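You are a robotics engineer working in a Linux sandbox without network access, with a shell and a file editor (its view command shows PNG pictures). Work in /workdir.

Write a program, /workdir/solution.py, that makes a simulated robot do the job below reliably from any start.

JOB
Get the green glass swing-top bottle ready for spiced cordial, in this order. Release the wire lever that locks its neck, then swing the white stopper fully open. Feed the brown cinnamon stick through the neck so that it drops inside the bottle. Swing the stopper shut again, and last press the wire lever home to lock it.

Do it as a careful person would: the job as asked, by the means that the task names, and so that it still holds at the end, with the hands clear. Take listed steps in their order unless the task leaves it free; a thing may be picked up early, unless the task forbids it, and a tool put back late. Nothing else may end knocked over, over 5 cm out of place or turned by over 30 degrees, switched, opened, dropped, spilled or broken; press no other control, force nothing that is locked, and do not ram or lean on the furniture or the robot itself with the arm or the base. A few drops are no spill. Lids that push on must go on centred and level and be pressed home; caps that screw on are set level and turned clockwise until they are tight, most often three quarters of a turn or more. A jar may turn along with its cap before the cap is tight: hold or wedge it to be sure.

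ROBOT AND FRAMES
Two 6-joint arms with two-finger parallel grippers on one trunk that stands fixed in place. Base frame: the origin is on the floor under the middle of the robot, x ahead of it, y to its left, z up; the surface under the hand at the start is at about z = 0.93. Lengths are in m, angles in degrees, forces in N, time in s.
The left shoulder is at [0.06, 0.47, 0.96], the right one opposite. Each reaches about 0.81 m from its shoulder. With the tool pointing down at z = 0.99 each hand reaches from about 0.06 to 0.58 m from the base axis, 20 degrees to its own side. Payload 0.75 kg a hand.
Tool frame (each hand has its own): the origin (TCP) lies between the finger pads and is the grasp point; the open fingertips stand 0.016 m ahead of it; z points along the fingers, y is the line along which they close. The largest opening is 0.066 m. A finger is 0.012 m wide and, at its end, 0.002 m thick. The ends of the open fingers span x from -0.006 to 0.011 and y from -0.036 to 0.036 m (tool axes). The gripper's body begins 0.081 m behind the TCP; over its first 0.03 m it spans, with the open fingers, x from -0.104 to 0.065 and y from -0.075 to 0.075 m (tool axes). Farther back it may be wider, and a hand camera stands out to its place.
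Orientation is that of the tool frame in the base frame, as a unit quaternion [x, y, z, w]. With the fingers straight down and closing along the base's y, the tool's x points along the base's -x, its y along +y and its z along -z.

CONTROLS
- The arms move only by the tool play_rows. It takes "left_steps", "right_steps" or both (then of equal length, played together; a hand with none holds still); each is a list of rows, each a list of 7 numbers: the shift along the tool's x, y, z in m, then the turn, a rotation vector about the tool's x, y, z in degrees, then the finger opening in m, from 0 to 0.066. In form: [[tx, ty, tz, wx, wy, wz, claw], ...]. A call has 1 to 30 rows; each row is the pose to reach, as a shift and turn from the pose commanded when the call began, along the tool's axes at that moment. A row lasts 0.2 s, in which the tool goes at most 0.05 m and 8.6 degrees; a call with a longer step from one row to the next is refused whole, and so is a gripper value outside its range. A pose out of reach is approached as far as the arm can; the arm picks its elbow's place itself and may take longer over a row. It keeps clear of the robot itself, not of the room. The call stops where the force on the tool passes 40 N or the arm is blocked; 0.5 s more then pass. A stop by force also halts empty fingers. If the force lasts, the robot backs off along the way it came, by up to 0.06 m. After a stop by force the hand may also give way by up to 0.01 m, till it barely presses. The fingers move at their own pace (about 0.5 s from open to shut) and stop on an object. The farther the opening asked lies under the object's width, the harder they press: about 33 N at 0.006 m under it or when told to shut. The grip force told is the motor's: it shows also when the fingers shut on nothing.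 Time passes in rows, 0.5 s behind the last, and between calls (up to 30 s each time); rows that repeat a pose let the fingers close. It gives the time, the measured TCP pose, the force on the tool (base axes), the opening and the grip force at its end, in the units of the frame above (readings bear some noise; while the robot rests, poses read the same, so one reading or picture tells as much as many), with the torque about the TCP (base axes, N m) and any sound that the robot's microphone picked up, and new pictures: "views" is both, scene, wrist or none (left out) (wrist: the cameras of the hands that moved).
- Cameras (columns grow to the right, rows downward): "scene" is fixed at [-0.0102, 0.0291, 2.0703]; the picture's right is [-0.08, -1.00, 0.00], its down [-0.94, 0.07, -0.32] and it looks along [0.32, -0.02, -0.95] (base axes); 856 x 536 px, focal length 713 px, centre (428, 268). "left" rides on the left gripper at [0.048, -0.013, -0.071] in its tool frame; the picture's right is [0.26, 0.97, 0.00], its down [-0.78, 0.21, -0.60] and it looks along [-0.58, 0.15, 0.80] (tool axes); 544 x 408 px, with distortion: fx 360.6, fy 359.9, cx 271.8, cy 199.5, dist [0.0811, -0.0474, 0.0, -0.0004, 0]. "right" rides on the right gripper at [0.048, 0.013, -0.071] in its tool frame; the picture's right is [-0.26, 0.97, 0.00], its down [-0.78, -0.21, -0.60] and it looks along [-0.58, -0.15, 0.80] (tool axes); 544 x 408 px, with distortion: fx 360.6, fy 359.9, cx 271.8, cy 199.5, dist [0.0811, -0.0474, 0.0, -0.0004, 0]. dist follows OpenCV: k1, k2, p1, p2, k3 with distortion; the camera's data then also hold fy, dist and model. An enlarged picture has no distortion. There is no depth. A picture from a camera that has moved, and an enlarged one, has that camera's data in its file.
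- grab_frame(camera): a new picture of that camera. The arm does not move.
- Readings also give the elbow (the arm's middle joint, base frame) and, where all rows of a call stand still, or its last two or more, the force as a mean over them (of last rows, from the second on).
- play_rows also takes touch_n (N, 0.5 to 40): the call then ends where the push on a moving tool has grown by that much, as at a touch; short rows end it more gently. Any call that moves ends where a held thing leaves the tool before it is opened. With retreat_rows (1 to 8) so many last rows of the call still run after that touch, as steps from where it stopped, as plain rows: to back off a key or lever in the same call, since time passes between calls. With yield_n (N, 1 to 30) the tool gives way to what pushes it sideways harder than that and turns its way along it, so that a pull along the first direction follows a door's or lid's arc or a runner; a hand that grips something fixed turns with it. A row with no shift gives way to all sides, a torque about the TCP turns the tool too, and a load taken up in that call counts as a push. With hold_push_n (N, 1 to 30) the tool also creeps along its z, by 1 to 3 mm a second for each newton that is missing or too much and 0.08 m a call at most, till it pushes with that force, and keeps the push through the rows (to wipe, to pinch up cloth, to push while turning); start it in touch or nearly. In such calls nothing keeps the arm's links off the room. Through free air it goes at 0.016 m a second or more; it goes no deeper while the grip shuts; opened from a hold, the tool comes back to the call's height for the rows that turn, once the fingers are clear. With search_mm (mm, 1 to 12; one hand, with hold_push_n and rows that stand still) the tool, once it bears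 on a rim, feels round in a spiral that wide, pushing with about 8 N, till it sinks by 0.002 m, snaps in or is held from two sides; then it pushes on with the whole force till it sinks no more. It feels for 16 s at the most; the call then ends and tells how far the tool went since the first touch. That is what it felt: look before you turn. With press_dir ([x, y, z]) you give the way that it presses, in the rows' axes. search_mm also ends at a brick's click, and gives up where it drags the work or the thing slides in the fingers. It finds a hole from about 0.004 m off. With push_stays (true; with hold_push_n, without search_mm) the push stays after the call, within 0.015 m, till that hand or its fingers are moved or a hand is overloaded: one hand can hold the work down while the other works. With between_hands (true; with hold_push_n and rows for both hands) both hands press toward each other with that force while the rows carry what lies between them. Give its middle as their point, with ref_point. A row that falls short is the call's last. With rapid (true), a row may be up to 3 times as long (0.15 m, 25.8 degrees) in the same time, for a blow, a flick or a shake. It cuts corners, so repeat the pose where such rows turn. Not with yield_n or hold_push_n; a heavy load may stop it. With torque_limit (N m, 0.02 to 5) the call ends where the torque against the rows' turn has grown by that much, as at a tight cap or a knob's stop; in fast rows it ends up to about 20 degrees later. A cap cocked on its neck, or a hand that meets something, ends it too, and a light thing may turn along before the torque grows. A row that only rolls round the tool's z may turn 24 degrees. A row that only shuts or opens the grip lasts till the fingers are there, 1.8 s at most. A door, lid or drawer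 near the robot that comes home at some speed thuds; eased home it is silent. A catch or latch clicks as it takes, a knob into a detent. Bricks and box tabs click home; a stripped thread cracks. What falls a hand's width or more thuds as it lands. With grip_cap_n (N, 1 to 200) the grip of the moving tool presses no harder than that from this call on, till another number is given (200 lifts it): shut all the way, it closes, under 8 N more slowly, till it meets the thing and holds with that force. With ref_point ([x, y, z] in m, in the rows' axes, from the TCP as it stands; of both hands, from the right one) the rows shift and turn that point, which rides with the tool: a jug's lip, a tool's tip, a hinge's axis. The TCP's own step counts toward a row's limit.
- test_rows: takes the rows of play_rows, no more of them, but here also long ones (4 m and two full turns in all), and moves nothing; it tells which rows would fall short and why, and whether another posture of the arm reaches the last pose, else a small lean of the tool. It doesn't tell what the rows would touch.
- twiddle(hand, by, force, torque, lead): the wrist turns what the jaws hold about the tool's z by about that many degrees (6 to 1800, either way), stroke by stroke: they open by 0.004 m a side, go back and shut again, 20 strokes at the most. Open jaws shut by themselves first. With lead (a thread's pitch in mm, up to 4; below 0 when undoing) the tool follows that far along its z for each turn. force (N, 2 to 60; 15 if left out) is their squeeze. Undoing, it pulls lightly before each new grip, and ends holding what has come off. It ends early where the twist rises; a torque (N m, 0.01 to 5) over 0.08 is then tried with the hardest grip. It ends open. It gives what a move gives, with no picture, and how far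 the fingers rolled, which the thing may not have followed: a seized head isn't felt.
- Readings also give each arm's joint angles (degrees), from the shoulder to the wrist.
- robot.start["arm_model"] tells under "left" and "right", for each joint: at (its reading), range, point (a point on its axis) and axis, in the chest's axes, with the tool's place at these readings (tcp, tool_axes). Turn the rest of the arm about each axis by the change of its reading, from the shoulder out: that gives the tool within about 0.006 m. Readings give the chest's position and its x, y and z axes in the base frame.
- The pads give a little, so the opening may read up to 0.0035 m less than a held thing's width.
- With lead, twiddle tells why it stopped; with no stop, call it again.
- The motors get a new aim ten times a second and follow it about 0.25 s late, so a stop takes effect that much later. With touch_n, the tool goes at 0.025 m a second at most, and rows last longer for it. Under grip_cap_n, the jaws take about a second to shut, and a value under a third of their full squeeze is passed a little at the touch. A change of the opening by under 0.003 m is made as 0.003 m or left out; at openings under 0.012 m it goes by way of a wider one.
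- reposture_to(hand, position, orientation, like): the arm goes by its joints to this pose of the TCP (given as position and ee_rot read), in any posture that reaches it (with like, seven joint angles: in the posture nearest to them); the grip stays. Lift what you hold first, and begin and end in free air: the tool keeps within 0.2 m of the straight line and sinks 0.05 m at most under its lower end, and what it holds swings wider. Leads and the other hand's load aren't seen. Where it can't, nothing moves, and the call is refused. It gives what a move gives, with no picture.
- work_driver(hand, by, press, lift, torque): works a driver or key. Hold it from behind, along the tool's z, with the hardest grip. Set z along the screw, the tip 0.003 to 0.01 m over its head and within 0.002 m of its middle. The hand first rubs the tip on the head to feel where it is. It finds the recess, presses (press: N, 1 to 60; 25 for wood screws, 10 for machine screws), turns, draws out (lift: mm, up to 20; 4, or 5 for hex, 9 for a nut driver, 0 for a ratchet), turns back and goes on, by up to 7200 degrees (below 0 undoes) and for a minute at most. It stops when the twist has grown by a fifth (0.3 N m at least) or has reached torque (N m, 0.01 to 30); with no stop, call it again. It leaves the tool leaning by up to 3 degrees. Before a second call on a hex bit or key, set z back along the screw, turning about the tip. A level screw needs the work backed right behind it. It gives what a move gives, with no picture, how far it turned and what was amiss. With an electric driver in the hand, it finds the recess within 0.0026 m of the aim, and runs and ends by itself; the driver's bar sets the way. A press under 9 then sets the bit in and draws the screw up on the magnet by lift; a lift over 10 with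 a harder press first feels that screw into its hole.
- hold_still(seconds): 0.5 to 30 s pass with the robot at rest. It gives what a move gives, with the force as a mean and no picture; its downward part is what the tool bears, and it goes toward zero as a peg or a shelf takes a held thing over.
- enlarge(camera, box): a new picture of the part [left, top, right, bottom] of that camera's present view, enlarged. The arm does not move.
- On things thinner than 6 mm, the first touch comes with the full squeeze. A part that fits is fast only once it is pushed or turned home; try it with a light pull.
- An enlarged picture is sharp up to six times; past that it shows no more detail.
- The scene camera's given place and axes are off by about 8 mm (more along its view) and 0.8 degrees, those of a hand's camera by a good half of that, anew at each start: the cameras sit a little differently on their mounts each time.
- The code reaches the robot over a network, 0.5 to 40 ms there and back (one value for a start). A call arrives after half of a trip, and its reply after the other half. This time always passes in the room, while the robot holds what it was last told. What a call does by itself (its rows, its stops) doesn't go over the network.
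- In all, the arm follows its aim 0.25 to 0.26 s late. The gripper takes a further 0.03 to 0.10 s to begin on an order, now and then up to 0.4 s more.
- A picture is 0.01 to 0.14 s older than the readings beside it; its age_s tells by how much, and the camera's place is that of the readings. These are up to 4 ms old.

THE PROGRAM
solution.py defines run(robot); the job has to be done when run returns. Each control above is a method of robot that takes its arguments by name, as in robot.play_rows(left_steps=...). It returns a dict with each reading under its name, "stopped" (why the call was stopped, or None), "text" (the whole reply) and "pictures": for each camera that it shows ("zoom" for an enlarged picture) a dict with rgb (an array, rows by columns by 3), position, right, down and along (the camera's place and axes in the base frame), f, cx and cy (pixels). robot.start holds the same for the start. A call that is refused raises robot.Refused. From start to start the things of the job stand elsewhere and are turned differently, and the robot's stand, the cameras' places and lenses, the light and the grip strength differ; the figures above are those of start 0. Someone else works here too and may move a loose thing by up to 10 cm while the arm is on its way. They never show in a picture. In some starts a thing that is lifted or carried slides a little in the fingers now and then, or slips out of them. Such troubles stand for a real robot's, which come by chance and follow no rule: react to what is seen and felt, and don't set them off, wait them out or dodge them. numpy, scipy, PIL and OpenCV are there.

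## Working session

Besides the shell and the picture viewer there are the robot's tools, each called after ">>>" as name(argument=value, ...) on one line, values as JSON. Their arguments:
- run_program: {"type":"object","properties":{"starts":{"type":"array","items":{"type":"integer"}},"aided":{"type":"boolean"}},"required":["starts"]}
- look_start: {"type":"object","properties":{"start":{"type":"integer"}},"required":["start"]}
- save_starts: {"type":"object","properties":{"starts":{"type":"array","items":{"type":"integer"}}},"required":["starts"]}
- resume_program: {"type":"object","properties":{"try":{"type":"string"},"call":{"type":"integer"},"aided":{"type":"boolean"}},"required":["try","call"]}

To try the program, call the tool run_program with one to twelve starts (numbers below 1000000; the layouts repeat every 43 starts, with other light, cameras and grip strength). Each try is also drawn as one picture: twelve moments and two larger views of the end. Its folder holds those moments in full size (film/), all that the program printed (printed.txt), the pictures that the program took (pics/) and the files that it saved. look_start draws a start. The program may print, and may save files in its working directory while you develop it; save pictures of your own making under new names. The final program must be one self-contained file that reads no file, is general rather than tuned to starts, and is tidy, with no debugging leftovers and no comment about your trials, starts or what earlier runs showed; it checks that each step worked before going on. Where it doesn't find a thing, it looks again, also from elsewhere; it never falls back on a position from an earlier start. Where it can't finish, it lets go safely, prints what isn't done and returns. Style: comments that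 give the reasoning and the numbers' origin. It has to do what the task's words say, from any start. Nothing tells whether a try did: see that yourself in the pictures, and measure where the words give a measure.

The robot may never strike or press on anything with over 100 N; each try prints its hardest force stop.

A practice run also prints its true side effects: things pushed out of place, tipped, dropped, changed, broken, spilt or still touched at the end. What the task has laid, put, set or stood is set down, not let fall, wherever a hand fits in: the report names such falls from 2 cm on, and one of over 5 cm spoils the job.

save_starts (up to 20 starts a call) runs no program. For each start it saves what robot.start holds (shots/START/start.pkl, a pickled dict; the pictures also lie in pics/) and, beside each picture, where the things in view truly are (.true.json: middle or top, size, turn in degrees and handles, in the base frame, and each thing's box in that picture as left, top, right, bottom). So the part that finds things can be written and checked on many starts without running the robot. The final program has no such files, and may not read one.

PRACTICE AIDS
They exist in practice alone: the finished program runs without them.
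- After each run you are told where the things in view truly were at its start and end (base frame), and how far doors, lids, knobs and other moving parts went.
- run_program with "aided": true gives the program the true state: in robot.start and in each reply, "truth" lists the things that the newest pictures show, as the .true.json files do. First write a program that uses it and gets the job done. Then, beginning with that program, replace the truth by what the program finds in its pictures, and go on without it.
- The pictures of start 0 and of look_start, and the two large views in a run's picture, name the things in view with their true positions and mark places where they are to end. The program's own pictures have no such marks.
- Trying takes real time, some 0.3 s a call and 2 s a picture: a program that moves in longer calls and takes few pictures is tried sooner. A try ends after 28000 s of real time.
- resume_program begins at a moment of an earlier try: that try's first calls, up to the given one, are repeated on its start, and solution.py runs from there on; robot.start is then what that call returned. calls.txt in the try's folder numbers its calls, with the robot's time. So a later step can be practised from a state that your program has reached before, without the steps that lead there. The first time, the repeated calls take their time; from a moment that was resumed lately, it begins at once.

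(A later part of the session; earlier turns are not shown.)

```bash
cd /workdir; cat src/1_base.py src/2_bottle.py src/3_search.py
```

```text
"""Unlock and open a swing-top bottle, drop a cinnamon stick into it, then shut and lock it again.

Neither arm reaches the bottle from above, so both work on it from the side. The left hand stands the
bottle where the right one can get at its lever, and steadies it. The right hand works the lever and the
stopper and brings the stick. In the end the bottle is put back as it stood.

The arms' readings are off by more than the job allows, so each fine move is aimed with that hand's own
camera, by fitting an outline model of the bottle or the stick to its picture.
"""

import cv2
import numpy as np
from scipy.ndimage import map_coordinates
from scipy.optimize import least_squares
from scipy.spatial.transform import Rotation

# Lengths are in metres and angles in degrees.
MM = 0.001
UP = np.array([0.0, 0.0, 1.0])
COUNTER_Z = 0.93
FULL_GAP = 0.066


class Trouble(Exception):
    """Something did not go as it should."""


# ---------------------------------------------------------------- geometry

def unit(v):
    v = np.asarray(v, float)
    return v / np.linalg.norm(v, axis=-1, keepdims=True)


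def wrap(angle):
    return (angle + 180.0) % 360.0 - 180.0


def turn(axis, angle):
    return Rotation.from_rotvec(np.multiply.outer(angle, np.asarray(axis, float)), degrees=True).as_matrix()


def heading(v):
    return float(np.degrees(np.arctan2(v[1], v[0])))


def rise(v):
    return float(np.degrees(np.arctan2(v[2], np.hypot(v[0], v[1]))))


def level(azimuth):
    return np.array([np.cos(np.radians(azimuth)), np.sin(np.radians(azimuth)), 0.0])


def flat_distance(a, b):
    return np.linalg.norm((a - b)[..., :2], axis=-1)


def onto(a, b):
    """The least turn that takes direction a to direction b."""
    return Rotation.align_vectors([b], [a])[0].as_matrix()


def tool_axes(azimuth, pitch, roll=0.0):
    """Fingers toward azimuth, pitched down by pitch; at roll 0 they close level, camera underneath."""
    z = level(azimuth) * np.cos(np.radians(pitch)) - UP * np.sin(np.radians(pitch))
    y = level(azimuth + 90)
    return np.column_stack([np.cross(y, z), y, z]) @ turn(UP, roll)


def circle(normal, count):
    """Unit vectors evenly spread round normal."""
    a = unit(np.cross(normal, [1.0, 0.0, 0.0] if abs(normal[2]) > 0.5 else UP))
    t = np.linspace(0, 2 * np.pi, count, endpoint=False)[:, None]
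    return np.cos(t) * a + np.sin(t) * np.cross(normal, a)


def along(corners, spacing):
    """Evenly spaced points on the line through these corners, and its direction at each."""
    length = np.r_[0, np.cumsum(np.linalg.norm(np.diff(corners, axis=0), axis=1))]
    t = np.arange(spacing / 2, length[-1], spacing)
    behind, points, ahead = (np.stack([np.interp(t + d, length, c) for c in np.transpose(corners)], 1)
                             for d in (-spacing / 2, 0, spacing / 2))
    return points, unit(ahead - behind)


# ---------------------------------------------------------------- pictures

def sample(image, uv):
    return map_coordinates(image, [uv[..., 1], uv[..., 0]], order=1, mode="nearest")


def look_up(image, uv):
    uv = uv.astype(np.float32)
    return cv2.remap(image, uv[..., 0], uv[..., 1], cv2.INTER_LINEAR, borderMode=cv2.BORDER_CONSTANT)


def blur(image, sigma):
    return cv2.GaussianBlur(np.asarray(image, np.float32), (0, 0), sigma)


def gradient(image):
    return cv2.Sobel(image, -1, 1, 0, scale=0.125), cv2.Sobel(image, -1, 0, 1, scale=0.125)


def redness(rgb):
    """About 0 for grey and green, 0.2 for the wood, 0.4 for cinnamon and 0.6 for the gasket, in any light."""
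    return (rgb[..., 0] - np.maximum(rgb[..., 1], rgb[..., 2])) / (rgb[..., 0] + 15)


def edges(rgb):
    """The edge's direction at each pixel as a doubled angle. Any clear edge has a length near 1,
    light on dark or dark on light, since glass and bright wire take their look from the room."""
    gx, gy = gradient(np.log(rgb + 20))
    xx, xy, yy = (gx * gx).sum(2), (gx * gy).sum(2), (gy * gy).sum(2)
    strength = np.sqrt(xx + yy)
    return np.stack([xx - yy, 2 * xy], -1) / ((strength + 1e-6) * (strength + 0.06))[..., None]


class View:
    """A picture with its camera, whose axes are right, down and along."""

    def __init__(self, pic, position=None, axes=None):
        self.rgb = pic["rgb"]
        self.position = np.asarray(pic["position"], float) if position is None else position
        self.axes = np.column_stack([pic["right"], pic["down"], pic["along"]]) if axes is None else axes
        self.f, self.centre = np.array([pic["f"], pic.get("fy", pic["f"])]), np.array([pic["cx"], pic["cy"]])
        self.dist = pic.get("dist")
        self.size = np.array(self.rgb.shape[1::-1])
        self.clear = np.ones(self.rgb.shape[:2], np.float32)

    def pixel(self, d):
        """Where a direction, in the camera's axes, falls in the picture."""
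        xy = d[..., :2] / np.maximum(d[..., 2:], 1e-3)
        if self.dist is not None:
            r2 = np.minimum((xy ** 2).sum(-1, keepdims=True), 1.5)
            xy = xy * (1 + r2 * (self.dist[0] + r2 * self.dist[1]))
        return self.centre + self.f * xy

    def project(self, points):
        return self.pixel((points - self.position) @ self.axes)

    def ray(self, uv):
        """The way from the camera to depth 1 at that pixel of an enlarged picture."""
        return self.axes @ np.r_[(uv - self.centre) / self.f, 1.0]

    def depth(self, point):
        return float((point - self.position) @ self.axes[:, 2])

    def scale(self, point):
        """Pixels a millimetre at that point."""
        return self.f[0] * MM / max(self.depth(point), 0.02)

    def at_height(self, point, z):
        """The place on the line of sight through point that is at height z."""
        sight = point - self.position
        return self.position + sight * (z - self.position[2]) / sight[2]

    def hide(self, corners):
        """Mark the part of the picture that a convex body with these corners covers."""
        hull = cv2.convexHull(np.round(self.project(corners)).astype(np.int32))
        cv2.fillConvexPoly(self.clear, hull, 0.0)
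        cv2.polylines(self.clear, [hull], True, 0.0, int(2 * self.scale(corners[0])) + 1)

    def shows(self, uv):
        return sample(self.clear, uv) * np.all((uv >= 3) & (uv <= self.size - 4), -1) > 0.5


def enlarge(robot, camera, view, point, half):
    """A new picture of what lies within half (m) of point, or as near to that as the camera's field allows."""
    reach = np.clip(half / MM * view.scale(point) / view.size[1], 1 / 16, 1 / 2) * view.size
    middle = np.clip(view.project(point), reach, view.size - reach)
    box = [int(round(v)) for v in (*(middle - reach), *(middle + reach))]
    return robot.enlarge(camera=camera, box=box)["pictures"]["zoom"]


# ---------------------------------------------------------------- hand cameras

# A finger as the hand's camera sees it (tool axes, y from its pad): the four corners of its outline near
# the tip, measured in the cameras' pictures, and the same edges drawn on to where they leave the picture.
FINGER_OUTLINE = np.array([[12.5, 13.6, -10.0], [7.9, 0.4, 16.0], [-2.2, 0.0, 15.1], [-11.4, 2.6, -10.0]]) * MM
FINGER_BODY = np.vstack([FINGER_OUTLINE, np.array([[18.7, 31.4, -45], [-24.2, 6.2, -45], [-24.2, 31.4, -45]]) * MM])
TIP = np.array([2.8, 0.0, 16.0]) * MM


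def nominal_mount(side):
    """The camera's place and axes on the right (1) or left (-1) tool, from the robot's description."""
    ahead = unit([-0.5765, -0.153 * side, 0.8025])
    down = unit(np.cross(ahead, [-0.2565 * side, 0.9665, 0.0]))
    return np.array([0.048, 0.0125 * side, -0.071]), np.column_stack([np.cross(down, ahead), down, ahead])


def fit_mount(pic, side):
    """Where the camera really sits (it is some 4 mm off), from the dark open fingers against the counter.

    Gives the mount and the share of the fingers' outline that agrees with it."""
    view = View(pic)
    place, axes = nominal_mount(side)
    fingers = [along(((FINGER_OUTLINE + [0, FULL_GAP / 2, 0]) * [1, s, 1])[::-s], 2 * MM) for s in (-1, 1)]
    points, runs = (np.vstack(v) for v in zip(*fingers))

    def pixels(x, pts=points):
        return view.pixel((pts - place - x[:3] * MM) @ axes @ turn(x[3:], 1))

    x = np.zeros(6)
    out = unit(pixels(x, points + runs * MM) - pixels(x))[:, ::-1] * [1, -1]
    # First every shift within 16 mm, for the greatest step from dark to light across the outline.
    steps = np.arange(-16.0, 16.1)
    shifts = np.stack(np.meshgrid(steps, steps, steps[::2]), -1).reshape(-1, 3) @ axes.T
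    uv = view.pixel((points[::2] - place - shifts[:, None] * MM) @ axes)
    light = np.log(blur(view.rgb, 1.5).max(2) + 10)
    step = sample(light, uv + 3 * out[::2]) - sample(light, uv - 3 * out[::2])
    x[:3] = shifts[np.clip(step, -0.5, 0.5).mean(1).argmax()]
    # Then shift and turn (the mount's turn is off by about half a degree) onto the nearest edges.
    light = blur(view.rgb, 0.8).max(2)
    for reach in (7, 4, 2.5):
        line = pixels(x)[:, None] + out[:, None] * np.arange(-reach, reach + 0.01, 0.25)[:, None]
        step = sample(light, line + out[:, None]) - sample(light, line - out[:, None])
        edge, weight = line[np.arange(len(line)), step.argmax(1)], np.clip(step.max(1) / 15, 0, 1)
        fit = least_squares(lambda x: np.r_[weight * ((pixels(x) - edge) * out).sum(1), x[3:] / 0.5],
                            x, loss="soft_l1", f_scale=0.7)
        x = fit.x
    return (place + x[:3] * MM, axes @ turn(x[3:], 1)), np.mean((np.abs(fit.fun[:-3]) < 1.2) & (weight > 0.5))


# ---------------------------------------------------------------- models

# The bottle, measured in enlarged pictures from several sides. Its origin is the middle of the seated
# gasket; x points to the lever's side and z up. Profiles are (radius, height).
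MOUTH_Z = COUNTER_Z + 0.2065
GLASS_PROFILE = np.array([[14.0, -2.0], [13.2, -24.0], [33.6, -89.2], [33.6, -150.0]]) * MM
CAP_PROFILE = np.array([[11.9, 0.8], [11.1, 11.2], [10.3, 12.8], [8.4, 14.2], [3.0, 15.4]]) * MM
GASKET_RADIUS, GASKET_HALF, WIRE_HALF = 12.2 * MM, 0.7 * MM, 0.8 * MM
LEVER_WIRE = np.array([[1.0, 15.9, -17.3], [14.4, 15.1, -26.5], [27.0, 6.7, -40.9],
                       [27.0, -6.7, -40.9], [14.4, -15.1, -26.5], [1.0, -15.9, -17.3]]) * MM
BAIL_WIRE = np.array([[-12.0, 17.2, -17.2], [0.0, 16.8, 9.7], [0.0, -16.8, 9.7], [-12.0, -17.2, -17.2]]) * MM
LEVER_HINGE, STOPPER_HINGE = np.array([0.0, 0.0, -17.0]) * MM, np.array([-17.0, 0.0, -2.5]) * MM
HINGE_AXIS = np.array([0.0, -1.0, 0.0])
LEVER_OPEN, STOPPER_OPEN = 60.0, 130.0
# The stick is a bar with rounded edges; x runs along it and z is up as it lies.
STICK_HALF, STICK_ROUNDING = np.array([35.0, 5.0, 4.0]) * MM, 2.4 * MM


def swung(points, hinge, angle):
    """Points of the lever or the stopper (bottle's axes) once it has opened by angle."""
    return (np.asarray(points) - hinge) @ turn(HINGE_AXIS, angle).T + hinge


def silhouette(points, eye, spacing):
    """The outline of a convex body's points as seen from eye, clockwise in the picture."""
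    flat = unit(points - eye) @ circle(unit(points.mean(0) - eye), 4)[:2].T
    hull = points[cv2.convexHull(flat.astype(np.float32), returnPoints=False)[:, 0]]
    return along(np.vstack([hull, hull[:1]]), spacing)


class Thing:
    """A pose, the angles of its hinges, and how well it fitted a picture (0 to 1).

    A kind of thing gives features(view), an image of several channels, and outlines(view): for each of
    its parts the points that should show, the features wanted there, and the hinge they ride on."""

    hinges = ()

    def __init__(self, origin, axes, angles=(0.0, 0.0)):
        self.origin, self.axes, self.angles = origin, axes, np.array(angles[:len(self.hinges)], float)
        self.score = 0.0

    @property
    def facing(self):
        return heading(self.axes[:, 0])

    def at(self, point):
        return self.origin + np.asarray(point) @ self.axes.T

    def moved(self, shift=0.0, spin=np.eye(3), about=None):
        about = self.origin if about is None else about
        return type(self)(about + spin @ (self.origin - about) + shift, spin @ self.axes, self.angles)

    def in_picture(self, view, points, runs):
        """The points that show; at each the edge to expect, the way inward, and how much of it shows."""
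        uv = view.project(self.at(points))
        keep = view.shows(uv)
        run = (view.project(self.at(points + runs * MM)) - uv)[keep] / view.scale(self.origin)
        length = np.linalg.norm(run, axis=1, keepdims=True) + 1e-6
        x, y = (run / length).T
        return points[keep], np.stack([y * y - x * x, -2 * x * y], 1), np.stack([-y, x], 1), np.minimum(length, 1)


class Stick(Thing):
    corners = np.stack(np.meshgrid(*[[-1, 1]] * 3), -1).reshape(-1, 3) * (STICK_HALF - STICK_ROUNDING)

    def features(self, view):
        """Edges, and the way in which the picture gets redder (shadows have edges too, but no colour)."""
        slope = np.stack(gradient(blur(redness(blur(view.rgb, 0.7)), 0.4 * view.scale(self.origin) + 0.5)), -1)
        slope /= np.linalg.norm(slope, axis=-1, keepdims=True) + 0.02 / view.scale(self.origin)
        return np.dstack([edges(blur(view.rgb, 0.7)), slope]) * view.clear[..., None]

    def outlines(self, view):
        eye = (view.position - self.origin) @ self.axes
        skin = np.vstack([c + STICK_ROUNDING * circle(unit(c - eye), 16) for c in self.corners])
        points, edge, inward, share = self.in_picture(view, *silhouette(skin, eye, MM))
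        return [(points, np.hstack([edge, inward]) * share, None)]


class Bottle(Thing):
    hinges = (LEVER_HINGE, STOPPER_HINGE)

    @property
    def lever(self):
        return self.angles[0]

    @property
    def stopper(self):
        return self.angles[1]

    def features(self, view):
        """Edges, and what is redder than its surroundings."""
        rgb = blur(view.rgb, 0.7)
        red = np.clip((redness(rgb) - 0.15) / 0.3, 0, 1)
        return np.dstack([edges(rgb), red - blur(red, 3 * view.scale(self.origin))]) * view.clear[..., None]

    def outlines(self, view):
        eye = (view.position - self.origin) @ self.axes
        eye_on_cap = swung(eye, STOPPER_HINGE, -self.stopper)
        parts = []

        def add(points, runs, hinge, edge_weight, red_weight=0.0):
            points, edge, _, share = self.in_picture(view, points, runs)
            parts.append((points, np.hstack([edge * edge_weight * share, red_weight * share]), hinge))

        for (points, runs), hinge in ((glass_outline(eye, self.stopper > 60), None),
                                      (wire_outline(swung(LEVER_WIRE, LEVER_HINGE, self.lever), eye), 0),
                                      (wire_outline(swung(BAIL_WIRE, STOPPER_HINGE, self.stopper), eye), 1)):
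            free = ~behind_cap(swung(points, STOPPER_HINGE, -self.stopper), eye_on_cap)
            add(points[free], runs[free], hinge, 1.0)
        # The white cap and the red of its gasket are the surest marks, so they weigh more.
        for (points, runs), weights in zip(stopper_outlines(eye_on_cap), ((1.5, 0.0), (1.0, 0.0), (0.0, 1.5))):
            add(swung(points, STOPPER_HINGE, self.stopper), swung(runs, 0, self.stopper), 1, *weights)
        return [part for part in parts if len(part[0])]


def behind_cap(points, eye):
    """Which points the cap hides from eye (the cap's axes)."""
    path = points[:, None] + unit(eye - points)[:, None] * np.arange(0, 70, 2)[:, None] * MM
    inside = flat_distance(path, 0) < CAP_PROFILE[0, 0]
    return (inside & (path[..., 2] > -MM) & (path[..., 2] < CAP_PROFILE[-2, 1])).any(1)


def stopper_outlines(eye):
    """From eye (the cap's axes): the cap's silhouette above the gasket, the gasket's rims, and its red band."""
    out = circle(UP, 56)
    points, runs = silhouette(np.vstack([out * r + UP * z for r, z in CAP_PROFILE]), eye, 1.2 * MM)
    on_gasket = points + (eye - points) * (points[:, 2] / (points[:, 2] - eye[2]))[:, None]
    keep = (points[:, 2] > 2 * MM) & ((eye[2] > 0) | (flat_distance(on_gasket, 0) > GASKET_RADIUS + 0.5 * MM))
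    rim, round_rim = out * GASKET_RADIUS, np.cross(UP, out)
    lower, upper, near = rim - UP * GASKET_HALF, rim + UP * GASKET_HALF, ((eye - rim) * out).sum(1) > 0
    low, high = near | (eye[2] < 0), near | (~behind_cap(upper, eye) & (eye[2] > 0))
    red = np.where(near[:, None], rim, upper) - out * 0.3 * MM
    return ((points[keep], runs[keep]),
            (np.vstack([lower[low], upper[high]]), np.vstack([round_rim[low], round_rim[high]])),
            (red[high], round_rim[high]))


def glass_outline(eye, is_open):
    """The sides of neck, shoulder and body that have a silhouette from eye, and the lip of the open mouth."""
    out = circle(UP, 44 * is_open)
    lines = [(out * GLASS_PROFILE[0, 0] + UP * GLASS_PROFILE[0, 1], np.cross(UP, out))]
    for (r0, z0), (r1, z1) in zip(GLASS_PROFILE, GLASS_PROFILE[1:]):
        cosine = (r0 + (r1 - r0) * (eye[2] - z0) / (z1 - z0)) / flat_distance(eye, 0)
        for side in (-1, 1) if abs(cosine) < 0.9 else ():
            out = level(heading(eye) + side * np.degrees(np.arccos(cosine)))
            lines.append(along([out * r0 + UP * z0, out * r1 + UP * z1], 2 * MM))
    return tuple(np.vstack(v) for v in zip(*lines))


def wire_outline(corners, eye):
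    """Both edges of a wire, where it is not seen end on."""
    points, runs = along(corners, 2 * MM)
    side = np.cross(runs, unit(points - eye))
    keep = np.linalg.norm(side, axis=1) > 0.3
    side = unit(side[keep]) * WIRE_HALF
    return np.vstack([points[keep] + side, points[keep] - side]), np.vstack([runs[keep]] * 2)


# ---------------------------------------------------------------- fitting

# Under this much outline (about so many millimetres) a fit means little, and its score is marked down.
LEAST_OUTLINE = 120.0


def scores(view, field, thing, parts, origins, axes, swings):
    """How well the thing's outlines lie on the picture in each of many nearby poses."""
    total = np.zeros(len(origins))
    for points, wanted, hinge in parts:
        pivot = np.zeros(3) if hinge is None else thing.hinges[hinge]
        spin = axes if hinge is None else axes @ turn(HINGE_AXIS, swings[:, hinge])
        uv = view.project((origins + axes @ pivot)[:, None] + (points - pivot) @ spin.transpose(0, 2, 1))
        total += look_up(field, uv).reshape(len(origins), -1) @ wanted.ravel() if len(points) else 0.0
    return total


def refine(view, field, first, shifts, turns, swings=()):
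    """Cross-entropy search for the best pose, on less and less blurred features.

    How far it may be from the first: shifts (three vectors), turns about its own axes, swings of its hinges."""
    rng, count = np.random.default_rng(0), 6 + len(swings)
    mean, cover, thing = np.zeros(count), np.eye(count), first

    def poses(x):
        axes = first.axes @ Rotation.from_rotvec(x[:, 3:6] * turns, degrees=True).as_matrix()
        return first.origin + x[:, :3] @ shifts, axes, first.angles + x[:, 6:] * swings

    for width, rounds in ((0.8, 5), (0.4, 5), (0.2, 7)):
        blurred, parts = blur(field, max(width * view.scale(first.origin), 0.6)), thing.outlines(view)
        for _ in range(rounds):
            x = mean + rng.standard_normal((300, count)) @ np.linalg.cholesky(cover + 0.02 ** 2 * np.eye(count)).T
            origins, axes, angles = poses(x)
            score = scores(view, blurred, thing, parts, origins, axes, angles - thing.angles) - 0.5 * (x ** 2).sum(1)
            best = x[np.argsort(-score)[:30]]
            cover = 0.35 * cover + 0.65 * (best - mean).T @ (best - mean) / len(best)
            mean = best.mean(0)
        thing = type(first)(*(v[0] for v in poses(mean[None])))
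    thing.score = rate(view, blurred, thing)
    return thing


def rate(view, field, thing):
    parts = thing.outlines(view)
    most = sum(np.linalg.norm(wanted[:, :2], axis=1).sum() + np.linalg.norm(wanted[:, 2:], axis=1).sum() for _, wanted, _ in parts)
    return scores(view, field, thing, parts, thing.origin[None], thing.axes[None], np.zeros((1, 2)))[0] / max(most, LEAST_OUTLINE)


def sight_shifts(view, point, across, deep):
    """Two shifts across the line of sight and one along it."""
    sight = unit(point - view.position)
    return np.vstack([circle(sight, 4)[:2] * across, sight * deep])


def scan(view, field, guess, reach, lean):
    """Slide the outlines over the picture at several distances and leans; gives the best few poses."""
    px, middle, sight = view.scale(guess.origin), view.project(guess.origin), guess.origin - view.position
    shrink, half = min(1.0, 1.3 / px), 90
    small = blur(cv2.resize(field, None, fx=shrink, fy=shrink, interpolation=cv2.INTER_AREA), 0.8)
    at = (np.stack(np.indices(small.shape[:2])[::-1], -1) + 0.5) / shrink - 0.5
    parts = guess.outlines(view)
    if not parts:
        return []
    points, wanted = (np.vstack([part[k] for part in parts]) for k in (0, 1))
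    near = np.linalg.norm(points, axis=1) < 65 * MM
    # Distances go in steps of 5 %, which move the farthest wire by about its own width.
    most = min(0.7 * reach / view.depth(guess.origin), 0.35)
    tried, maps = [], []
    for stretch in np.linspace(-most, most, 2 * int(most / 0.05 + 0.8) + 1) if most > 0.03 else (0.0,):
        for roll in (-lean, 0, lean) if lean > 2.5 else (0,):
            tried.append(guess.moved(sight * stretch, turn(unit(sight), roll)))
            uv = np.round((view.project(tried[-1].at(points[near])) - middle) * shrink + half).astype(int).clip(0, 2 * half)
            stencil = np.zeros((2 * half + 1, 2 * half + 1, field.shape[2]), np.float32)
            np.add.at(stencil, (uv[:, 1], uv[:, 0]), wanted[near])
            maps.append(sum(cv2.filter2D(small[..., k], -1, stencil[..., k], borderType=cv2.BORDER_CONSTANT)
                            for k in range(field.shape[2])))
    score = np.where(np.linalg.norm(at - middle, axis=-1) < reach / MM * px, np.max(maps, 0), -np.inf)
    found, best = [], score.max()
    while len(found) < 3 and score.max() > max(0.75 * best, 0):
        k = np.unravel_index(score.argmax(), score.shape)
        pose = tried[np.argmax([m[k] for m in maps])]
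        found.append(pose.moved(view.position + view.ray(at[k]) * view.depth(pose.origin) - pose.origin))
        score[np.linalg.norm(at - at[k], axis=-1) < 3 * px] = -np.inf
    return found


def best_fit(fits, guess):
    return max(fits, key=lambda thing: thing.score, default=guess.moved())


def fit_bottle(view, guess, reach, lean, swings, any_facing=False):
    """The best pose within reach (m) of the guess; with any_facing, however the bottle is turned."""
    field = guess.features(view)
    spread = sight_shifts(view, guess.origin, 1.2 * MM, min(0.4 * reach, 5 * MM)), (lean, lean, 3.0), swings
    fits = [refine(view, field, pose, *spread) for pose in scan(view, field, guess, reach, lean)]
    if any_facing and fits:
        # All but the wires is round, so the place is right even where the facing is not.
        bottle, blurred = best_fit(fits, guess), blur(field, 0.8 * view.scale(guess.origin))
        turned = [bottle.moved(spin=turn(bottle.axes[:, 2], angle)) for angle in range(0, 360, 5)]
        score = np.array([rate(view, blurred, pose) for pose in turned])
        score[(score < np.roll(score, 1)) | (score < np.roll(score, -1))] = -np.inf
        fits += [refine(view, field, turned[k], *spread) for k in np.argsort(-score)[:4]]
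    return best_fit(fits, guess)


def fit_stick(view, guess, reach):
    """The best pose of the lying stick within reach (m) of the guess."""
    field = guess.features(view)
    spread = sight_shifts(view, guess.origin, 1.5 * MM, 6 * MM), (3.0, 2.0, 4.0)
    return best_fit([refine(view, field, pose, *spread) for pose in scan(view, field, guess, reach, 5.0)], guess)


# ---------------------------------------------------------------- searching the counter

# The counter as far as the hands get over it, as a grid, and the offsets within a patch of that grid.
PLAN_STEP = 2 * MM
PLAN = np.stack(np.meshgrid(np.arange(0.22, 0.80, PLAN_STEP), np.arange(-0.55, 0.42, PLAN_STEP), indexing="ij"), -1)
OFFSETS = (np.stack(np.indices((51, 51)), -1) - 25) * PLAN_STEP


def plan_view(view, z):
    """The picture laid flat on the level z, and where that level shows in it at all."""
    points = np.dstack([PLAN, np.full(PLAN.shape[:2], z)])
    uv = view.project(points)
    return look_up(blur(view.rgb, 0.6), uv), view.shows(uv) & ((points - view.position) @ view.axes[:, 2] > 0.03)


def patch_mean(image, mask):
    return cv2.filter2D(image, -1, (mask / mask.sum()).astype(np.float32), borderType=cv2.BORDER_REPLICATE)


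def peaks(score, count):
    """The grid's best places that have any merit, 3 cm apart at least."""
    score, found = score.copy(), []
    while len(found) < count and score.max() > 0:
        found.append(np.unravel_index(score.argmax(), score.shape))
        score[flat_distance(PLAN, PLAN[found[-1]]) < 0.03] = -np.inf
    return found


def bottle_candidates(view):
    """Places where an even white spot of the cap's size is lighter than what lies round it."""
    rgb, seen = plan_view(view, MOUTH_Z + 10 * MM)
    white = np.log(rgb.min(2) + 20)
    radius, angle = flat_distance(OFFSETS, 0), np.arctan2(OFFSETS[..., 1], OFFSETS[..., 0])
    sectors = [np.cos(angle - a) > 0.75 for a in np.arange(6) * np.pi / 3]
    inner = np.sort([patch_mean(white, s & (radius < 9 * MM)) for s in sectors], 0)
    outer = np.sort([patch_mean(white, s & (radius > 15 * MM) & (radius < 21 * MM)) for s in sectors], 0)
    # The hands, the floor and the clutter have white spots too, but not with bare wood all round them.
    wood = patch_mean(np.clip(redness(rgb) / 0.08, 0, 1), (radius > 35 * MM) & (radius < 50 * MM))
    score = (inner[0] - outer[3:].mean(0)) * (0.2 + wood)
    return [np.r_[PLAN[k], MOUTH_Z] for k in peaks(np.where(seen, score, 0), 6)]


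def stick_candidates(view):
    """Places and headings where a bar of the stick's size is redder than both its sides and its ends."""
    rgb, seen = plan_view(view, COUNTER_Z + STICK_HALF[2])
    red, headings, maps = redness(rgb), np.arange(0, 180, 7.5), []
    for azimuth in headings:
        u, v = OFFSETS @ level(azimuth)[:2] / MM, OFFSETS @ level(azimuth + 90)[:2] / MM
        bar = np.min([patch_mean(red, (abs(v) < 3.5) & (abs(u - mid) < 11)) for mid in (-21, 0, 21)], 0)
        sides = np.sort([patch_mean(red, (abs(v - mid) < 2.5) & (abs(u) < 33)) for mid in (-12, 12)], 0)
        ends = np.max([patch_mean(red, (abs(v) < 4) & (abs(u - mid) < 3)) for mid in (-44, 44)], 0)
        # Both sides are the same wood, unlike those of a reddish edge in the clutter.
        maps.append((bar - np.maximum(sides[1], (sides[1] + ends) / 2)) * np.clip(sides[0] / 0.1, 0.3, 1))
    best = headings[np.argmax(maps, 0)]
    return [Stick(np.r_[PLAN[k], COUNTER_Z + STICK_HALF[2]], turn(UP, best[k]))
            for k in peaks(np.where(seen, np.max(maps, 0), 0), 4)]
```

```bash
cd /workdir; cat src/4_arm.py src/5_poses.py
```

```text
# ---------------------------------------------------------------- arms

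# Degrees by which each joint, shoulder to wrist, trails its command through friction and hangs
# below it through weight (measured by reversing each joint). SAG is only the first guess.
FRICTION = np.array([0.1, 0.75, 0.0, 0.33, 0.12, 0.15, 0.1])
SAG = np.array([0.0, 0.5, 0.0, 0.1, 0.0, -0.2, 0.0])
# Upper arm and forearm span 0.606 m. Near that, joint friction reads as over 40 N and stops a call.
EASY_REACH, FULL_REACH = 0.56, 0.59
WRIST_DOWN, WRIST_UP = 1, -1


def between(pose, other, step, swing):
    """Evenly spaced poses after pose up to other, at most step (m) and swing (degrees) apart."""
    (p0, R0), (p1, R1) = pose, other
    spin = Rotation.from_matrix(R0.T @ R1).as_rotvec(degrees=True)
    count = int(np.ceil(max(np.linalg.norm(p1 - p0) / step, np.linalg.norm(spin) / swing, 1e-6)))
    return [(p0 + (p1 - p0) * t, R0 @ turn(spin, t)) for t in np.arange(1, count + 1) / count]


class Arm:
    """One arm's kinematics, and moves that make up for its soft joints. A pose is (position, axes)."""

    def __init__(self, robot, name):
        self.robot, self.name = robot, name
        self.inward = 1 if name == "right" else -1
        model, chest = robot.start["arm_model"][name], np.array(robot.start["chest position"])
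        self.at, self.limits = np.array(model["at"]), np.array(model["range"])
        self.pivots, self.spindles = chest + model["point"], np.array(model["axis"])
        self.tcp = chest + model["tcp"]
        self.tcp_axes = Rotation.from_matrix(np.transpose(model["tool_axes"])).as_matrix()
        self.shoulder, elbow, wrist = self.pivots[[1, 3, 5]]
        self.upper, self.fore, self.tool_length = elbow - self.shoulder, wrist - elbow, np.linalg.norm(self.tcp - wrist)
        self.sag, self.way, self.sounds = SAG, np.zeros(7), []
        self.read(robot.start)
        self.home = self.goal = self.q
        self.aim, self.aim_gap = (self.p, self.R), FULL_GAP

    def read(self, reply):
        self.p = np.array(reply[self.name + "_position"])
        self.R = Rotation.from_quat(reply[self.name + "_ee_rot"]).as_matrix()
        self.gap = reply[self.name + "_finger_gap"]
        # The joints are told to 0.1 degrees only; the pose pins them down more finely.
        self.q = self.solve((self.p, self.R), np.array(reply[self.name + "_joint angles"]))
        self.sounds.append(str(reply.get("heard", "")))

    def stretch(self, pose):
        """From the shoulder to the wrist."""
        return pose[0] - pose[1][:, 2] * self.tool_length - self.shoulder

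    def posture(self, pose, bend, reach=EASY_REACH):
        """Elbow-up joint angles for a pose with the wrist bent that way, or None if it is not well in reach."""
        a, b, wrist = np.linalg.norm(self.upper), np.linalg.norm(self.fore), self.stretch(pose)
        d = np.linalg.norm(wrist)
        if not 0.15 < d < reach:
            return None
        upper = rise(wrist) + np.degrees(np.arccos((a * a + d * d - b * b) / (2 * a * d)))
        fore = rise(wrist) - np.degrees(np.arccos((b * b + d * d - a * a) / (2 * b * d)))
        hand = (turn(UP, heading(wrist)) @ turn([0, -1, 0], fore)).T @ pose[1] @ turn([0, -1, 0], 90)
        twist, roll = np.degrees([np.arctan2(bend * hand[1, 0], -bend * hand[2, 0]),
                                  np.arctan2(bend * hand[0, 1], bend * hand[0, 2])])
        upper_at, fore_at = (np.degrees(np.arctan2(v[2], v[0])) for v in (self.upper, self.fore))
        q = np.array([self.inward * heading(wrist), self.at[1] + upper_at - upper, 0.0,
                      self.at[3] + upper - fore - upper_at + fore_at, self.inward * twist,
                      bend * np.degrees(np.arccos(np.clip(hand[0, 0], -1, 1))), self.inward * roll])
        return q if self.allows(q, 8.0 if reach == EASY_REACH else 1.0) else None

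    def allows(self, q, margin):
        """Whether every joint keeps that far from its stops (the third one is fixed)."""
        return bool(np.delete((q > self.limits[:, 0] + margin) & (q < self.limits[:, 1] - margin), 2).all())

    def chain(self, q):
        """The tool's pose at these joint angles, and its Jacobian (m and degrees, per degree)."""
        R, shift, pivots, spindles = np.eye(3), np.zeros(3), [], []
        for pivot, spindle, change in zip(self.pivots, self.spindles, q - self.at):
            pivots.append(R @ pivot + shift)
            spindles.append(R @ spindle)
            R = R @ turn(spindle, change)
            shift = pivots[-1] - R @ pivot
        p = R @ self.tcp + shift
        return (p, R @ self.tcp_axes), np.vstack([np.radians(np.cross(spindles, p - pivots)).T, np.transpose(spindles)])

    def pose_at(self, q):
        return self.chain(q)[0]

    def solve(self, pose, q):
        """The joint angles for a pose that lie next to q, by Newton steps (3 mm count as a degree)."""
        weight = np.repeat([300.0, 1.0], 3)
        for _ in range(12):
            (p, R), jacobian = self.chain(q)
            miss = np.r_[pose[0] - p, Rotation.from_matrix(pose[1] @ R.T).as_rotvec(degrees=True)]
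            step = np.linalg.lstsq(jacobian * weight[:, None], miss * weight, rcond=1e-3)[0]
            q = q + step * min(1.0, 20.0 / (np.abs(step).max() + 1e-9))
            if np.abs(step).max() < 0.01:
                break
        return q

    def play(self, poses, gap, **options):
        """Command these poses, in rows and calls no longer than the robot takes."""
        poses = [pose for a, b in zip([self.aim] + poses, poses) for pose in between(a, b, 0.045, 8.0)]
        for first in range(0, len(poses), 30):
            (p0, R0), part = self.aim, poses[first:first + 30]
            rows = [[*R0.T @ (p - p0), *Rotation.from_matrix(R0.T @ R).as_rotvec(degrees=True), gap] for p, R in part]
            reply = self.robot.play_rows(**{self.name + "_steps": np.array(rows).tolist()}, **options)
            self.read(reply)
            self.aim, self.aim_gap = part[-1], gap
            if reply["stopped"]:
                self.aim, self.goal = self.pose_at(self.q - self.sag + self.way * FRICTION), self.q
                raise Trouble(f"the {self.name} arm was stopped: {reply['stopped']}")

    def follow(self, waypoints, step=0.025, swing=5.0, gap=None, free=True):
        """Go through these poses, each joint commanded ahead by its friction and above its sag.

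        A free move starts where the arm is and learns the sag from where it ends. A move in
        contact goes on from the last goal, so that its push builds up, and learns nothing."""
        q = turning_point = self.q if free else self.goal
        way, commands = self.way, []
        for a, b in zip([self.pose_at(q)] + waypoints, waypoints):
            for pose in between(a, b, step, swing):
                q = self.solve(pose, q)
                if np.linalg.norm(self.stretch(pose)) > FULL_REACH + 0.01 or not self.allows(q, 0.5):
                    raise Trouble(f"the {self.name} arm cannot reach that far")
                moved = np.abs(q - turning_point) > 0.05
                way, turning_point = np.where(moved, np.sign(q - turning_point), way), np.where(moved, q, turning_point)
                commands.append(self.pose_at(q - self.sag + way * FRICTION))
        self.goal, self.way = q, way
        self.play(commands + commands[-1:], self.aim_gap if gap is None else gap)
        if free:
            self.sag = self.sag + 0.8 * np.clip(self.q - self.goal, -1, 1)

    def move(self, pose, **options):
        self.follow([pose], **options)

    def settle(self, pose, within=1.2 * MM, **options):
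        """Move, then correct until the readings are on the pose."""
        for _ in range(4):
            self.move(pose, **options)
            if np.linalg.norm(pose[0] - self.p) < within:
                break

    def shift(self, by, **options):
        self.move((self.p + by, self.pose_at(self.goal)[1]), **options)

    def lower(self, clear, limit):
        """Go down (freely for clear, limit at most) until the tool stalls on something, then ease off.

        Friction swamps the force reading, but the joints tell: 5 mm of lag is about 3 N."""
        p, R = self.pose_at(self.goal)
        for depth in np.arange(max(clear, 5 * MM), limit, 5 * MM):
            before = self.p[2]
            self.move((p - UP * depth, R), step=4 * MM, free=False)
            if self.p[2] - (p[2] - depth) > 5 * MM and before - self.p[2] < 2 * MM:
                return self.rest()
        raise Trouble("the counter was not felt")

    def rest(self):
        """Command the arm to where it is: under a command that leads, the joints would slowly creep."""
        self.goal, self.way = self.q, np.zeros(7)
        self.play([self.pose_at(self.q - self.sag)] * 2, self.aim_gap)

    def set_gap(self, gap, **options):
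        self.play([self.aim] * 3, gap, **options)

    def glide(self, q, **options):
        """Go by the joints, 3.5 degrees a row at the arm and 7 at the wrist."""
        count = int(np.max(np.abs(q - self.q) / np.repeat([3.5, 7.0], [4, 3]))) + 1
        self.follow([self.pose_at(self.q + (q - self.q) * t) for t in np.arange(1, count + 1) / count], 0.04, 8.0, **options)

    def tucked(self, bend):
        """A posture drawn back over the counter's edge, clear of the wall cupboard and the things below it."""
        wrist = self.shoulder + level(20 * self.inward) * 0.25 + UP * 0.29
        R = tool_axes(20 * self.inward, 90) if bend == WRIST_DOWN else tool_axes(60 * self.inward, 0)
        return self.posture((wrist + R[:, 2] * self.tool_length, R), bend)

    def tuck(self, bend):
        self.glide(self.tucked(np.sign(self.q[5])))
        if self.q[5] * bend < 0:
            self.turn_wrist_over(bend)

    def turn_wrist_over(self, bend):
        """Rows cannot take the wrist through straight, so the arm goes from tuck to tuck by its joints."""
        self.goal, self.sag, self.aim = self.tucked(bend), SAG, self.pose_at(self.tucked(bend) - SAG)
        reply = self.robot.reposture_to(hand=self.name, position=self.aim[0].tolist(), like=self.goal.tolist(),
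                                        orientation=Rotation.from_matrix(self.aim[1]).as_quat().tolist())
        self.read(reply)
        if reply["stopped"] or self.q[5] * bend < 0:
            raise Trouble(f"the {self.name} wrist did not turn over")

    def travel(self, pose, bend):
        q = self.posture(pose, bend, FULL_REACH)
        if q is None:
            raise Trouble(f"the {self.name} arm cannot reach that far")
        self.tuck(bend)
        self.glide(q)
        self.settle(pose, 3 * MM)

    def go_home(self):
        if np.abs(self.q - self.home).max() > 5:
            self.tuck(WRIST_DOWN)
            self.glide(self.home)


class Hand(Arm):
    """An arm with its camera.

    The readings are off by some millimetres and degrees, differently for each arm and posture. So each
    hand keeps its own idea of where the bottle is, and of how its tool droops from the reading."""

    def __init__(self, robot, name):
        super().__init__(robot, name)
        self.droop, self.bottle = np.eye(3), None
        self.lens, self.mount = robot.start["pictures"][name], nominal_mount(self.inward)
        self.calibrated = False
        self.calibrate(self.lens)

    @property
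    def axes(self):
        return self.droop @ self.R

    def point(self, on):
        return self.p + np.asarray(on) @ self.axes.T

    def pose_for(self, point, R, on=TIP):
        """The reading at which the tool's point `on` is at point, with the tool's true axes R."""
        return point - R @ on, self.droop.T @ R

    def calibrate(self, pic):
        mount, share = fit_mount(pic, self.inward)
        if share > 0.7:
            self.mount, self.calibrated = mount, True

    def grab(self):
        return self.robot.grab_frame(camera=self.name)["pictures"][self.name]

    def view_of(self, pic):
        view = View(pic, self.point(self.mount[0]), self.axes @ self.mount[1])
        for side in (-1, 1):
            view.hide(self.point((FINGER_BODY + [0, self.gap / 2, 0]) * [1, side, 1]))
        return view

    def look(self, point, half):
        return self.view_of(enlarge(self.robot, self.name, self.view_of(self.lens), point, half))

    def turn_wrist_over(self, bend):
        super().turn_wrist_over(bend)
        self.droop = np.eye(3)


# ---------------------------------------------------------------- where the hands go

# The body (68 mm) is wider than the jaws, so the bottle is held by its shoulder, below the lever.
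HOLD_DEPTH, HOLD_POINT, HOLD_GAP = 65 * MM, np.array([2.8, 0.0, 4.0]) * MM, 53 * MM
# Headings of the fingers, counted from the lever's side. The two hands come from opposite sides: the
# stopper is taken along its hinge; the lever and the mouth from a little more in front, clear of the glass.
HOLD_SIDE, STOPPER_SIDE, LEVER_SIDE = -45.0, 90.0, 125.0
# The lever is worked with one corner of the lower finger, jaws open so that the camera sees past them.
FINGER_CORNER = np.array([-2.2, 33.0, 16.0]) * MM
# Its way (x, z in the bottle's axes): in between the glass and the lever's bar, then up just inside the
# bar's arc, and on a little past the open stop to make up for the arm's softness.
LEVER_LIFT = np.array([[22.8, -47], [23.5, -41], [26, -36], [28, -28], [29, -18], [29, 2]]) * MM
# The stick is pinched this far from the end that goes in first: farther out, the camera would not see that end.
PINCH, STICK_OUT = np.array([2.8, 0.0, 12.0]) * MM, 25 * MM
# Where both arms reach the bottle well, and all the places to choose from if the stick lies too near.
BEST_PLACE = np.array([0.42, 0.04, MOUTH_Z])
PLACES = [np.array([x, y, MOUTH_Z]) for x in np.arange(0.38, 0.53, 0.02) for y in np.arange(-0.08, 0.17, 0.02)]


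def hold_pose(hand, origin, azimuth, back=0.0):
    """Level fingers round the bottle's shoulder, or drawn back and a little up from there."""
    R = tool_axes(azimuth, 0)
    return hand.pose_for(origin - UP * (HOLD_DEPTH - 0.2 * back) - R[:, 2] * back, R, HOLD_POINT)


def hold_range(hand, origin):
    """The least and greatest heading in which the hand can hold a bottle there, keeping to its own side."""
    for reach in (EASY_REACH, FULL_REACH - 0.005):
        headings = [a for a in np.arange(-20.0, 101.0, 2.5) * hand.inward
                    if all(hand.posture(hold_pose(hand, origin, a, back), WRIST_UP, reach) is not None for back in (0, 0.07))]
        if headings:
            return np.array([min(headings), max(headings)])
    return None


def lever_pose(hand, bottle, x, z, back=0.0):
    R = bottle.axes @ tool_axes(LEVER_SIDE, 0, -90)
    return hand.pose_for(bottle.at([x, -2 * MM, z]) - R[:, 2] * back, R, FINGER_CORNER)


def press_pose(hand, bottle, angle, down=0.0, back=0.0):
    """The finger's underside on the lever's bar: its corner 5 mm inside it, its top face 8 mm above."""
    x, _, z = swung(LEVER_WIRE[2], LEVER_HINGE, angle)
    return lever_pose(hand, bottle, x - 5 * MM, z + 8 * MM - down, back)


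def stopper_pose(hand, bottle, angle, back=0.0):
    """The fingertips on the cap's front and back, between the legs of its bail and 6 mm past its middle."""
    R = bottle.axes @ turn(HINGE_AXIS, angle) @ tool_axes(STOPPER_SIDE, 0)
    return hand.pose_for(bottle.at(swung([0, 6 * MM - back, 8 * MM], STOPPER_HINGE, angle)), R)


def pick_pose(hand, stick, tilt, lean, back=0.0):
    """The fingertips on the counter astride the stick, the camera on the side of its leading end.

    The hand tilts along the stick and leans across it; drawn back, it shifts to keep all of it in view."""
    ahead = level(stick.facing)
    R = turn(ahead, lean) @ tool_axes(stick.facing + 180, 90 + tilt)
    spot = stick.origin + ahead * (STICK_HALF[0] - STICK_OUT) - UP * STICK_HALF[2]
    return hand.pose_for(spot - R[:, 2] * back + R[:, 0] * 0.4 * back, R)


def as_picked(tilt):
    """The stick in the tool's axes, as pick_pose means to get it."""
    axes = tool_axes(180, 90 + tilt).T
    return Stick(PINCH - axes[:, 0] * (STICK_HALF[0] - STICK_OUT), axes)


def stick_out(held):
    return float((held.origin - PINCH) @ held.axes[:, 0] + STICK_HALF[0])


def feed_pose(hand, bottle, held, side, height, back=0.0, aside=0.0):
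    """The held stick upright on the neck's axis (or back and aside from it), the pinch at that height."""
    R = tool_axes(side, 0)
    R = bottle.axes @ onto(R @ held.axes[:, 0], -UP) @ R
    pinch = held.at([STICK_HALF[0] - stick_out(held), 0, 0])
    return hand.pose_for(bottle.at(UP * height - level(side) * back - level(side + 90) * aside), R, pinch)


def feed_side(hand, bottle, held):
    """The side from which the hand gets over the mouth without its wrist going straight; None if none."""
    for side in np.arange(LEVER_SIDE, 80, -10):
        postures = [hand.posture(feed_pose(hand, bottle, held, side, 0.035, back), WRIST_DOWN, reach)
                    for back, reach in ((0.0, FULL_REACH - 0.01), (0.16, EASY_REACH))]
        if all(q is not None and q[5] > 20 for q in postures):
            return side
    return None


def work_facing(left, right, place):
    """How to turn a bottle at that place for the work; None if the arms can't do it all there.

    The right arm is best off with its fingers turned some 50 degrees inward at the lever, less when stretched."""
    for inward in (50, 45, 40, 35, 30):
        facing = heading(place - right.shoulder) + inward - LEVER_SIDE
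        bottle = Bottle(place, turn(UP, facing))
        poses = [press_pose(right, bottle, 70), stopper_pose(right, bottle, 0), stopper_pose(right, bottle, 135)]
        if (all(right.posture(pose, WRIST_UP) is not None for pose in poses)
                and left.posture(hold_pose(left, place, facing + HOLD_SIDE), WRIST_UP) is not None):
            return facing
    return None


# The fingers and the gripper's body as boxes in the tool's axes, from the robot's description, drawn
# out to cover the way down to the stick.
HAND_BOXES = np.array([[[-0.02, -0.05, -0.08], [0.05, 0.05, 0.016]], [[-0.104, -0.075, -0.3], [0.095, 0.075, -0.08]]])


def clearance(right, pose, bottle):
    """How far the right hand and forearm at pose keep from the bottle and the left hand that holds it."""
    # Balls: up the bottle, round its lever and open stopper, and along the left hand.
    back = -level(bottle.facing + HOLD_SIDE)
    centres = [bottle.origin - UP * z for z in (0.0, 0.06, 0.12, 0.18)]
    centres += [bottle.origin - UP * HOLD_DEPTH + back * d for d in (0.05, 0.12, 0.2)]
    radii = np.array([0.05, 0.045, 0.04, 0.04, 0.06, 0.095, 0.09])
    local = ((centres - pose[0]) @ pose[1])[:, None]
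    to_hand = np.linalg.norm(local - np.clip(local, HAND_BOXES[:, 0], HAND_BOXES[:, 1]), axis=-1).min(1) - radii
    # The arm swings in from the right, so the bottle has to be to the left of it or beyond its wrist.
    wrist = right.stretch(pose)
    beyond, beside, _ = (bottle.origin - right.shoulder - wrist) @ turn(UP, heading(wrist))
    return min(to_hand.min(), max(beyond, beside) - 0.1)


def pick_choices(right, stick):
    """The ways in which the right hand can take the stick, as (cost, stick led by either end, tilt, lean)."""
    choices = []
    for led in (stick, stick.moved(spin=turn(UP, 180))):
        for tilt in range(-30, 31, 6):
            for lean in range(-36, 37, 6):
                q, above = (right.posture(pick_pose(right, led, tilt, lean, back), WRIST_DOWN, reach)
                            for back, reach in ((0.0, EASY_REACH), (0.07, FULL_REACH - 0.01)))
                if q is not None and above is not None and q[5] > 20:
                    # Upright is best; the wrist should also end up near the roll in which it will feed (-100).
                    choices.append(((tilt / 12) ** 2 + (lean / 12) ** 2 + ((q[6] + 60) / 150) ** 2, led, tilt, lean))
    return sorted(choices, key=lambda choice: choice[0])


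def best_pick(right, choices, bottle, margin):
    return next((choice for choice in choices if clearance(right, pick_pose(right, *choice[1:]), bottle) > margin
                 and feed_side(right, bottle, as_picked(choice[2])) is not None), None)


def work_stand(left, right, stick):
    """Where and how the bottle should stand for the work, leaving room to pick up the stick."""
    choices = pick_choices(right, stick)
    for margin in (0.05, 0.03):
        least, stand = np.inf, None
        for place in sorted(PLACES, key=lambda p: flat_distance(p, BEST_PLACE)):
            cost = flat_distance(place, BEST_PLACE) / 0.04
            facing = work_facing(left, right, place) if cost < least else None
            if facing is not None:
                bottle = Bottle(place, turn(UP, facing))
                pick = best_pick(right, choices, bottle, margin)
                if pick is not None and cost + pick[0] < least:
                    least, stand = cost + pick[0], bottle
        if stand is not None:
            return stand
    raise Trouble("the stick lies where the right hand cannot get at it")
```

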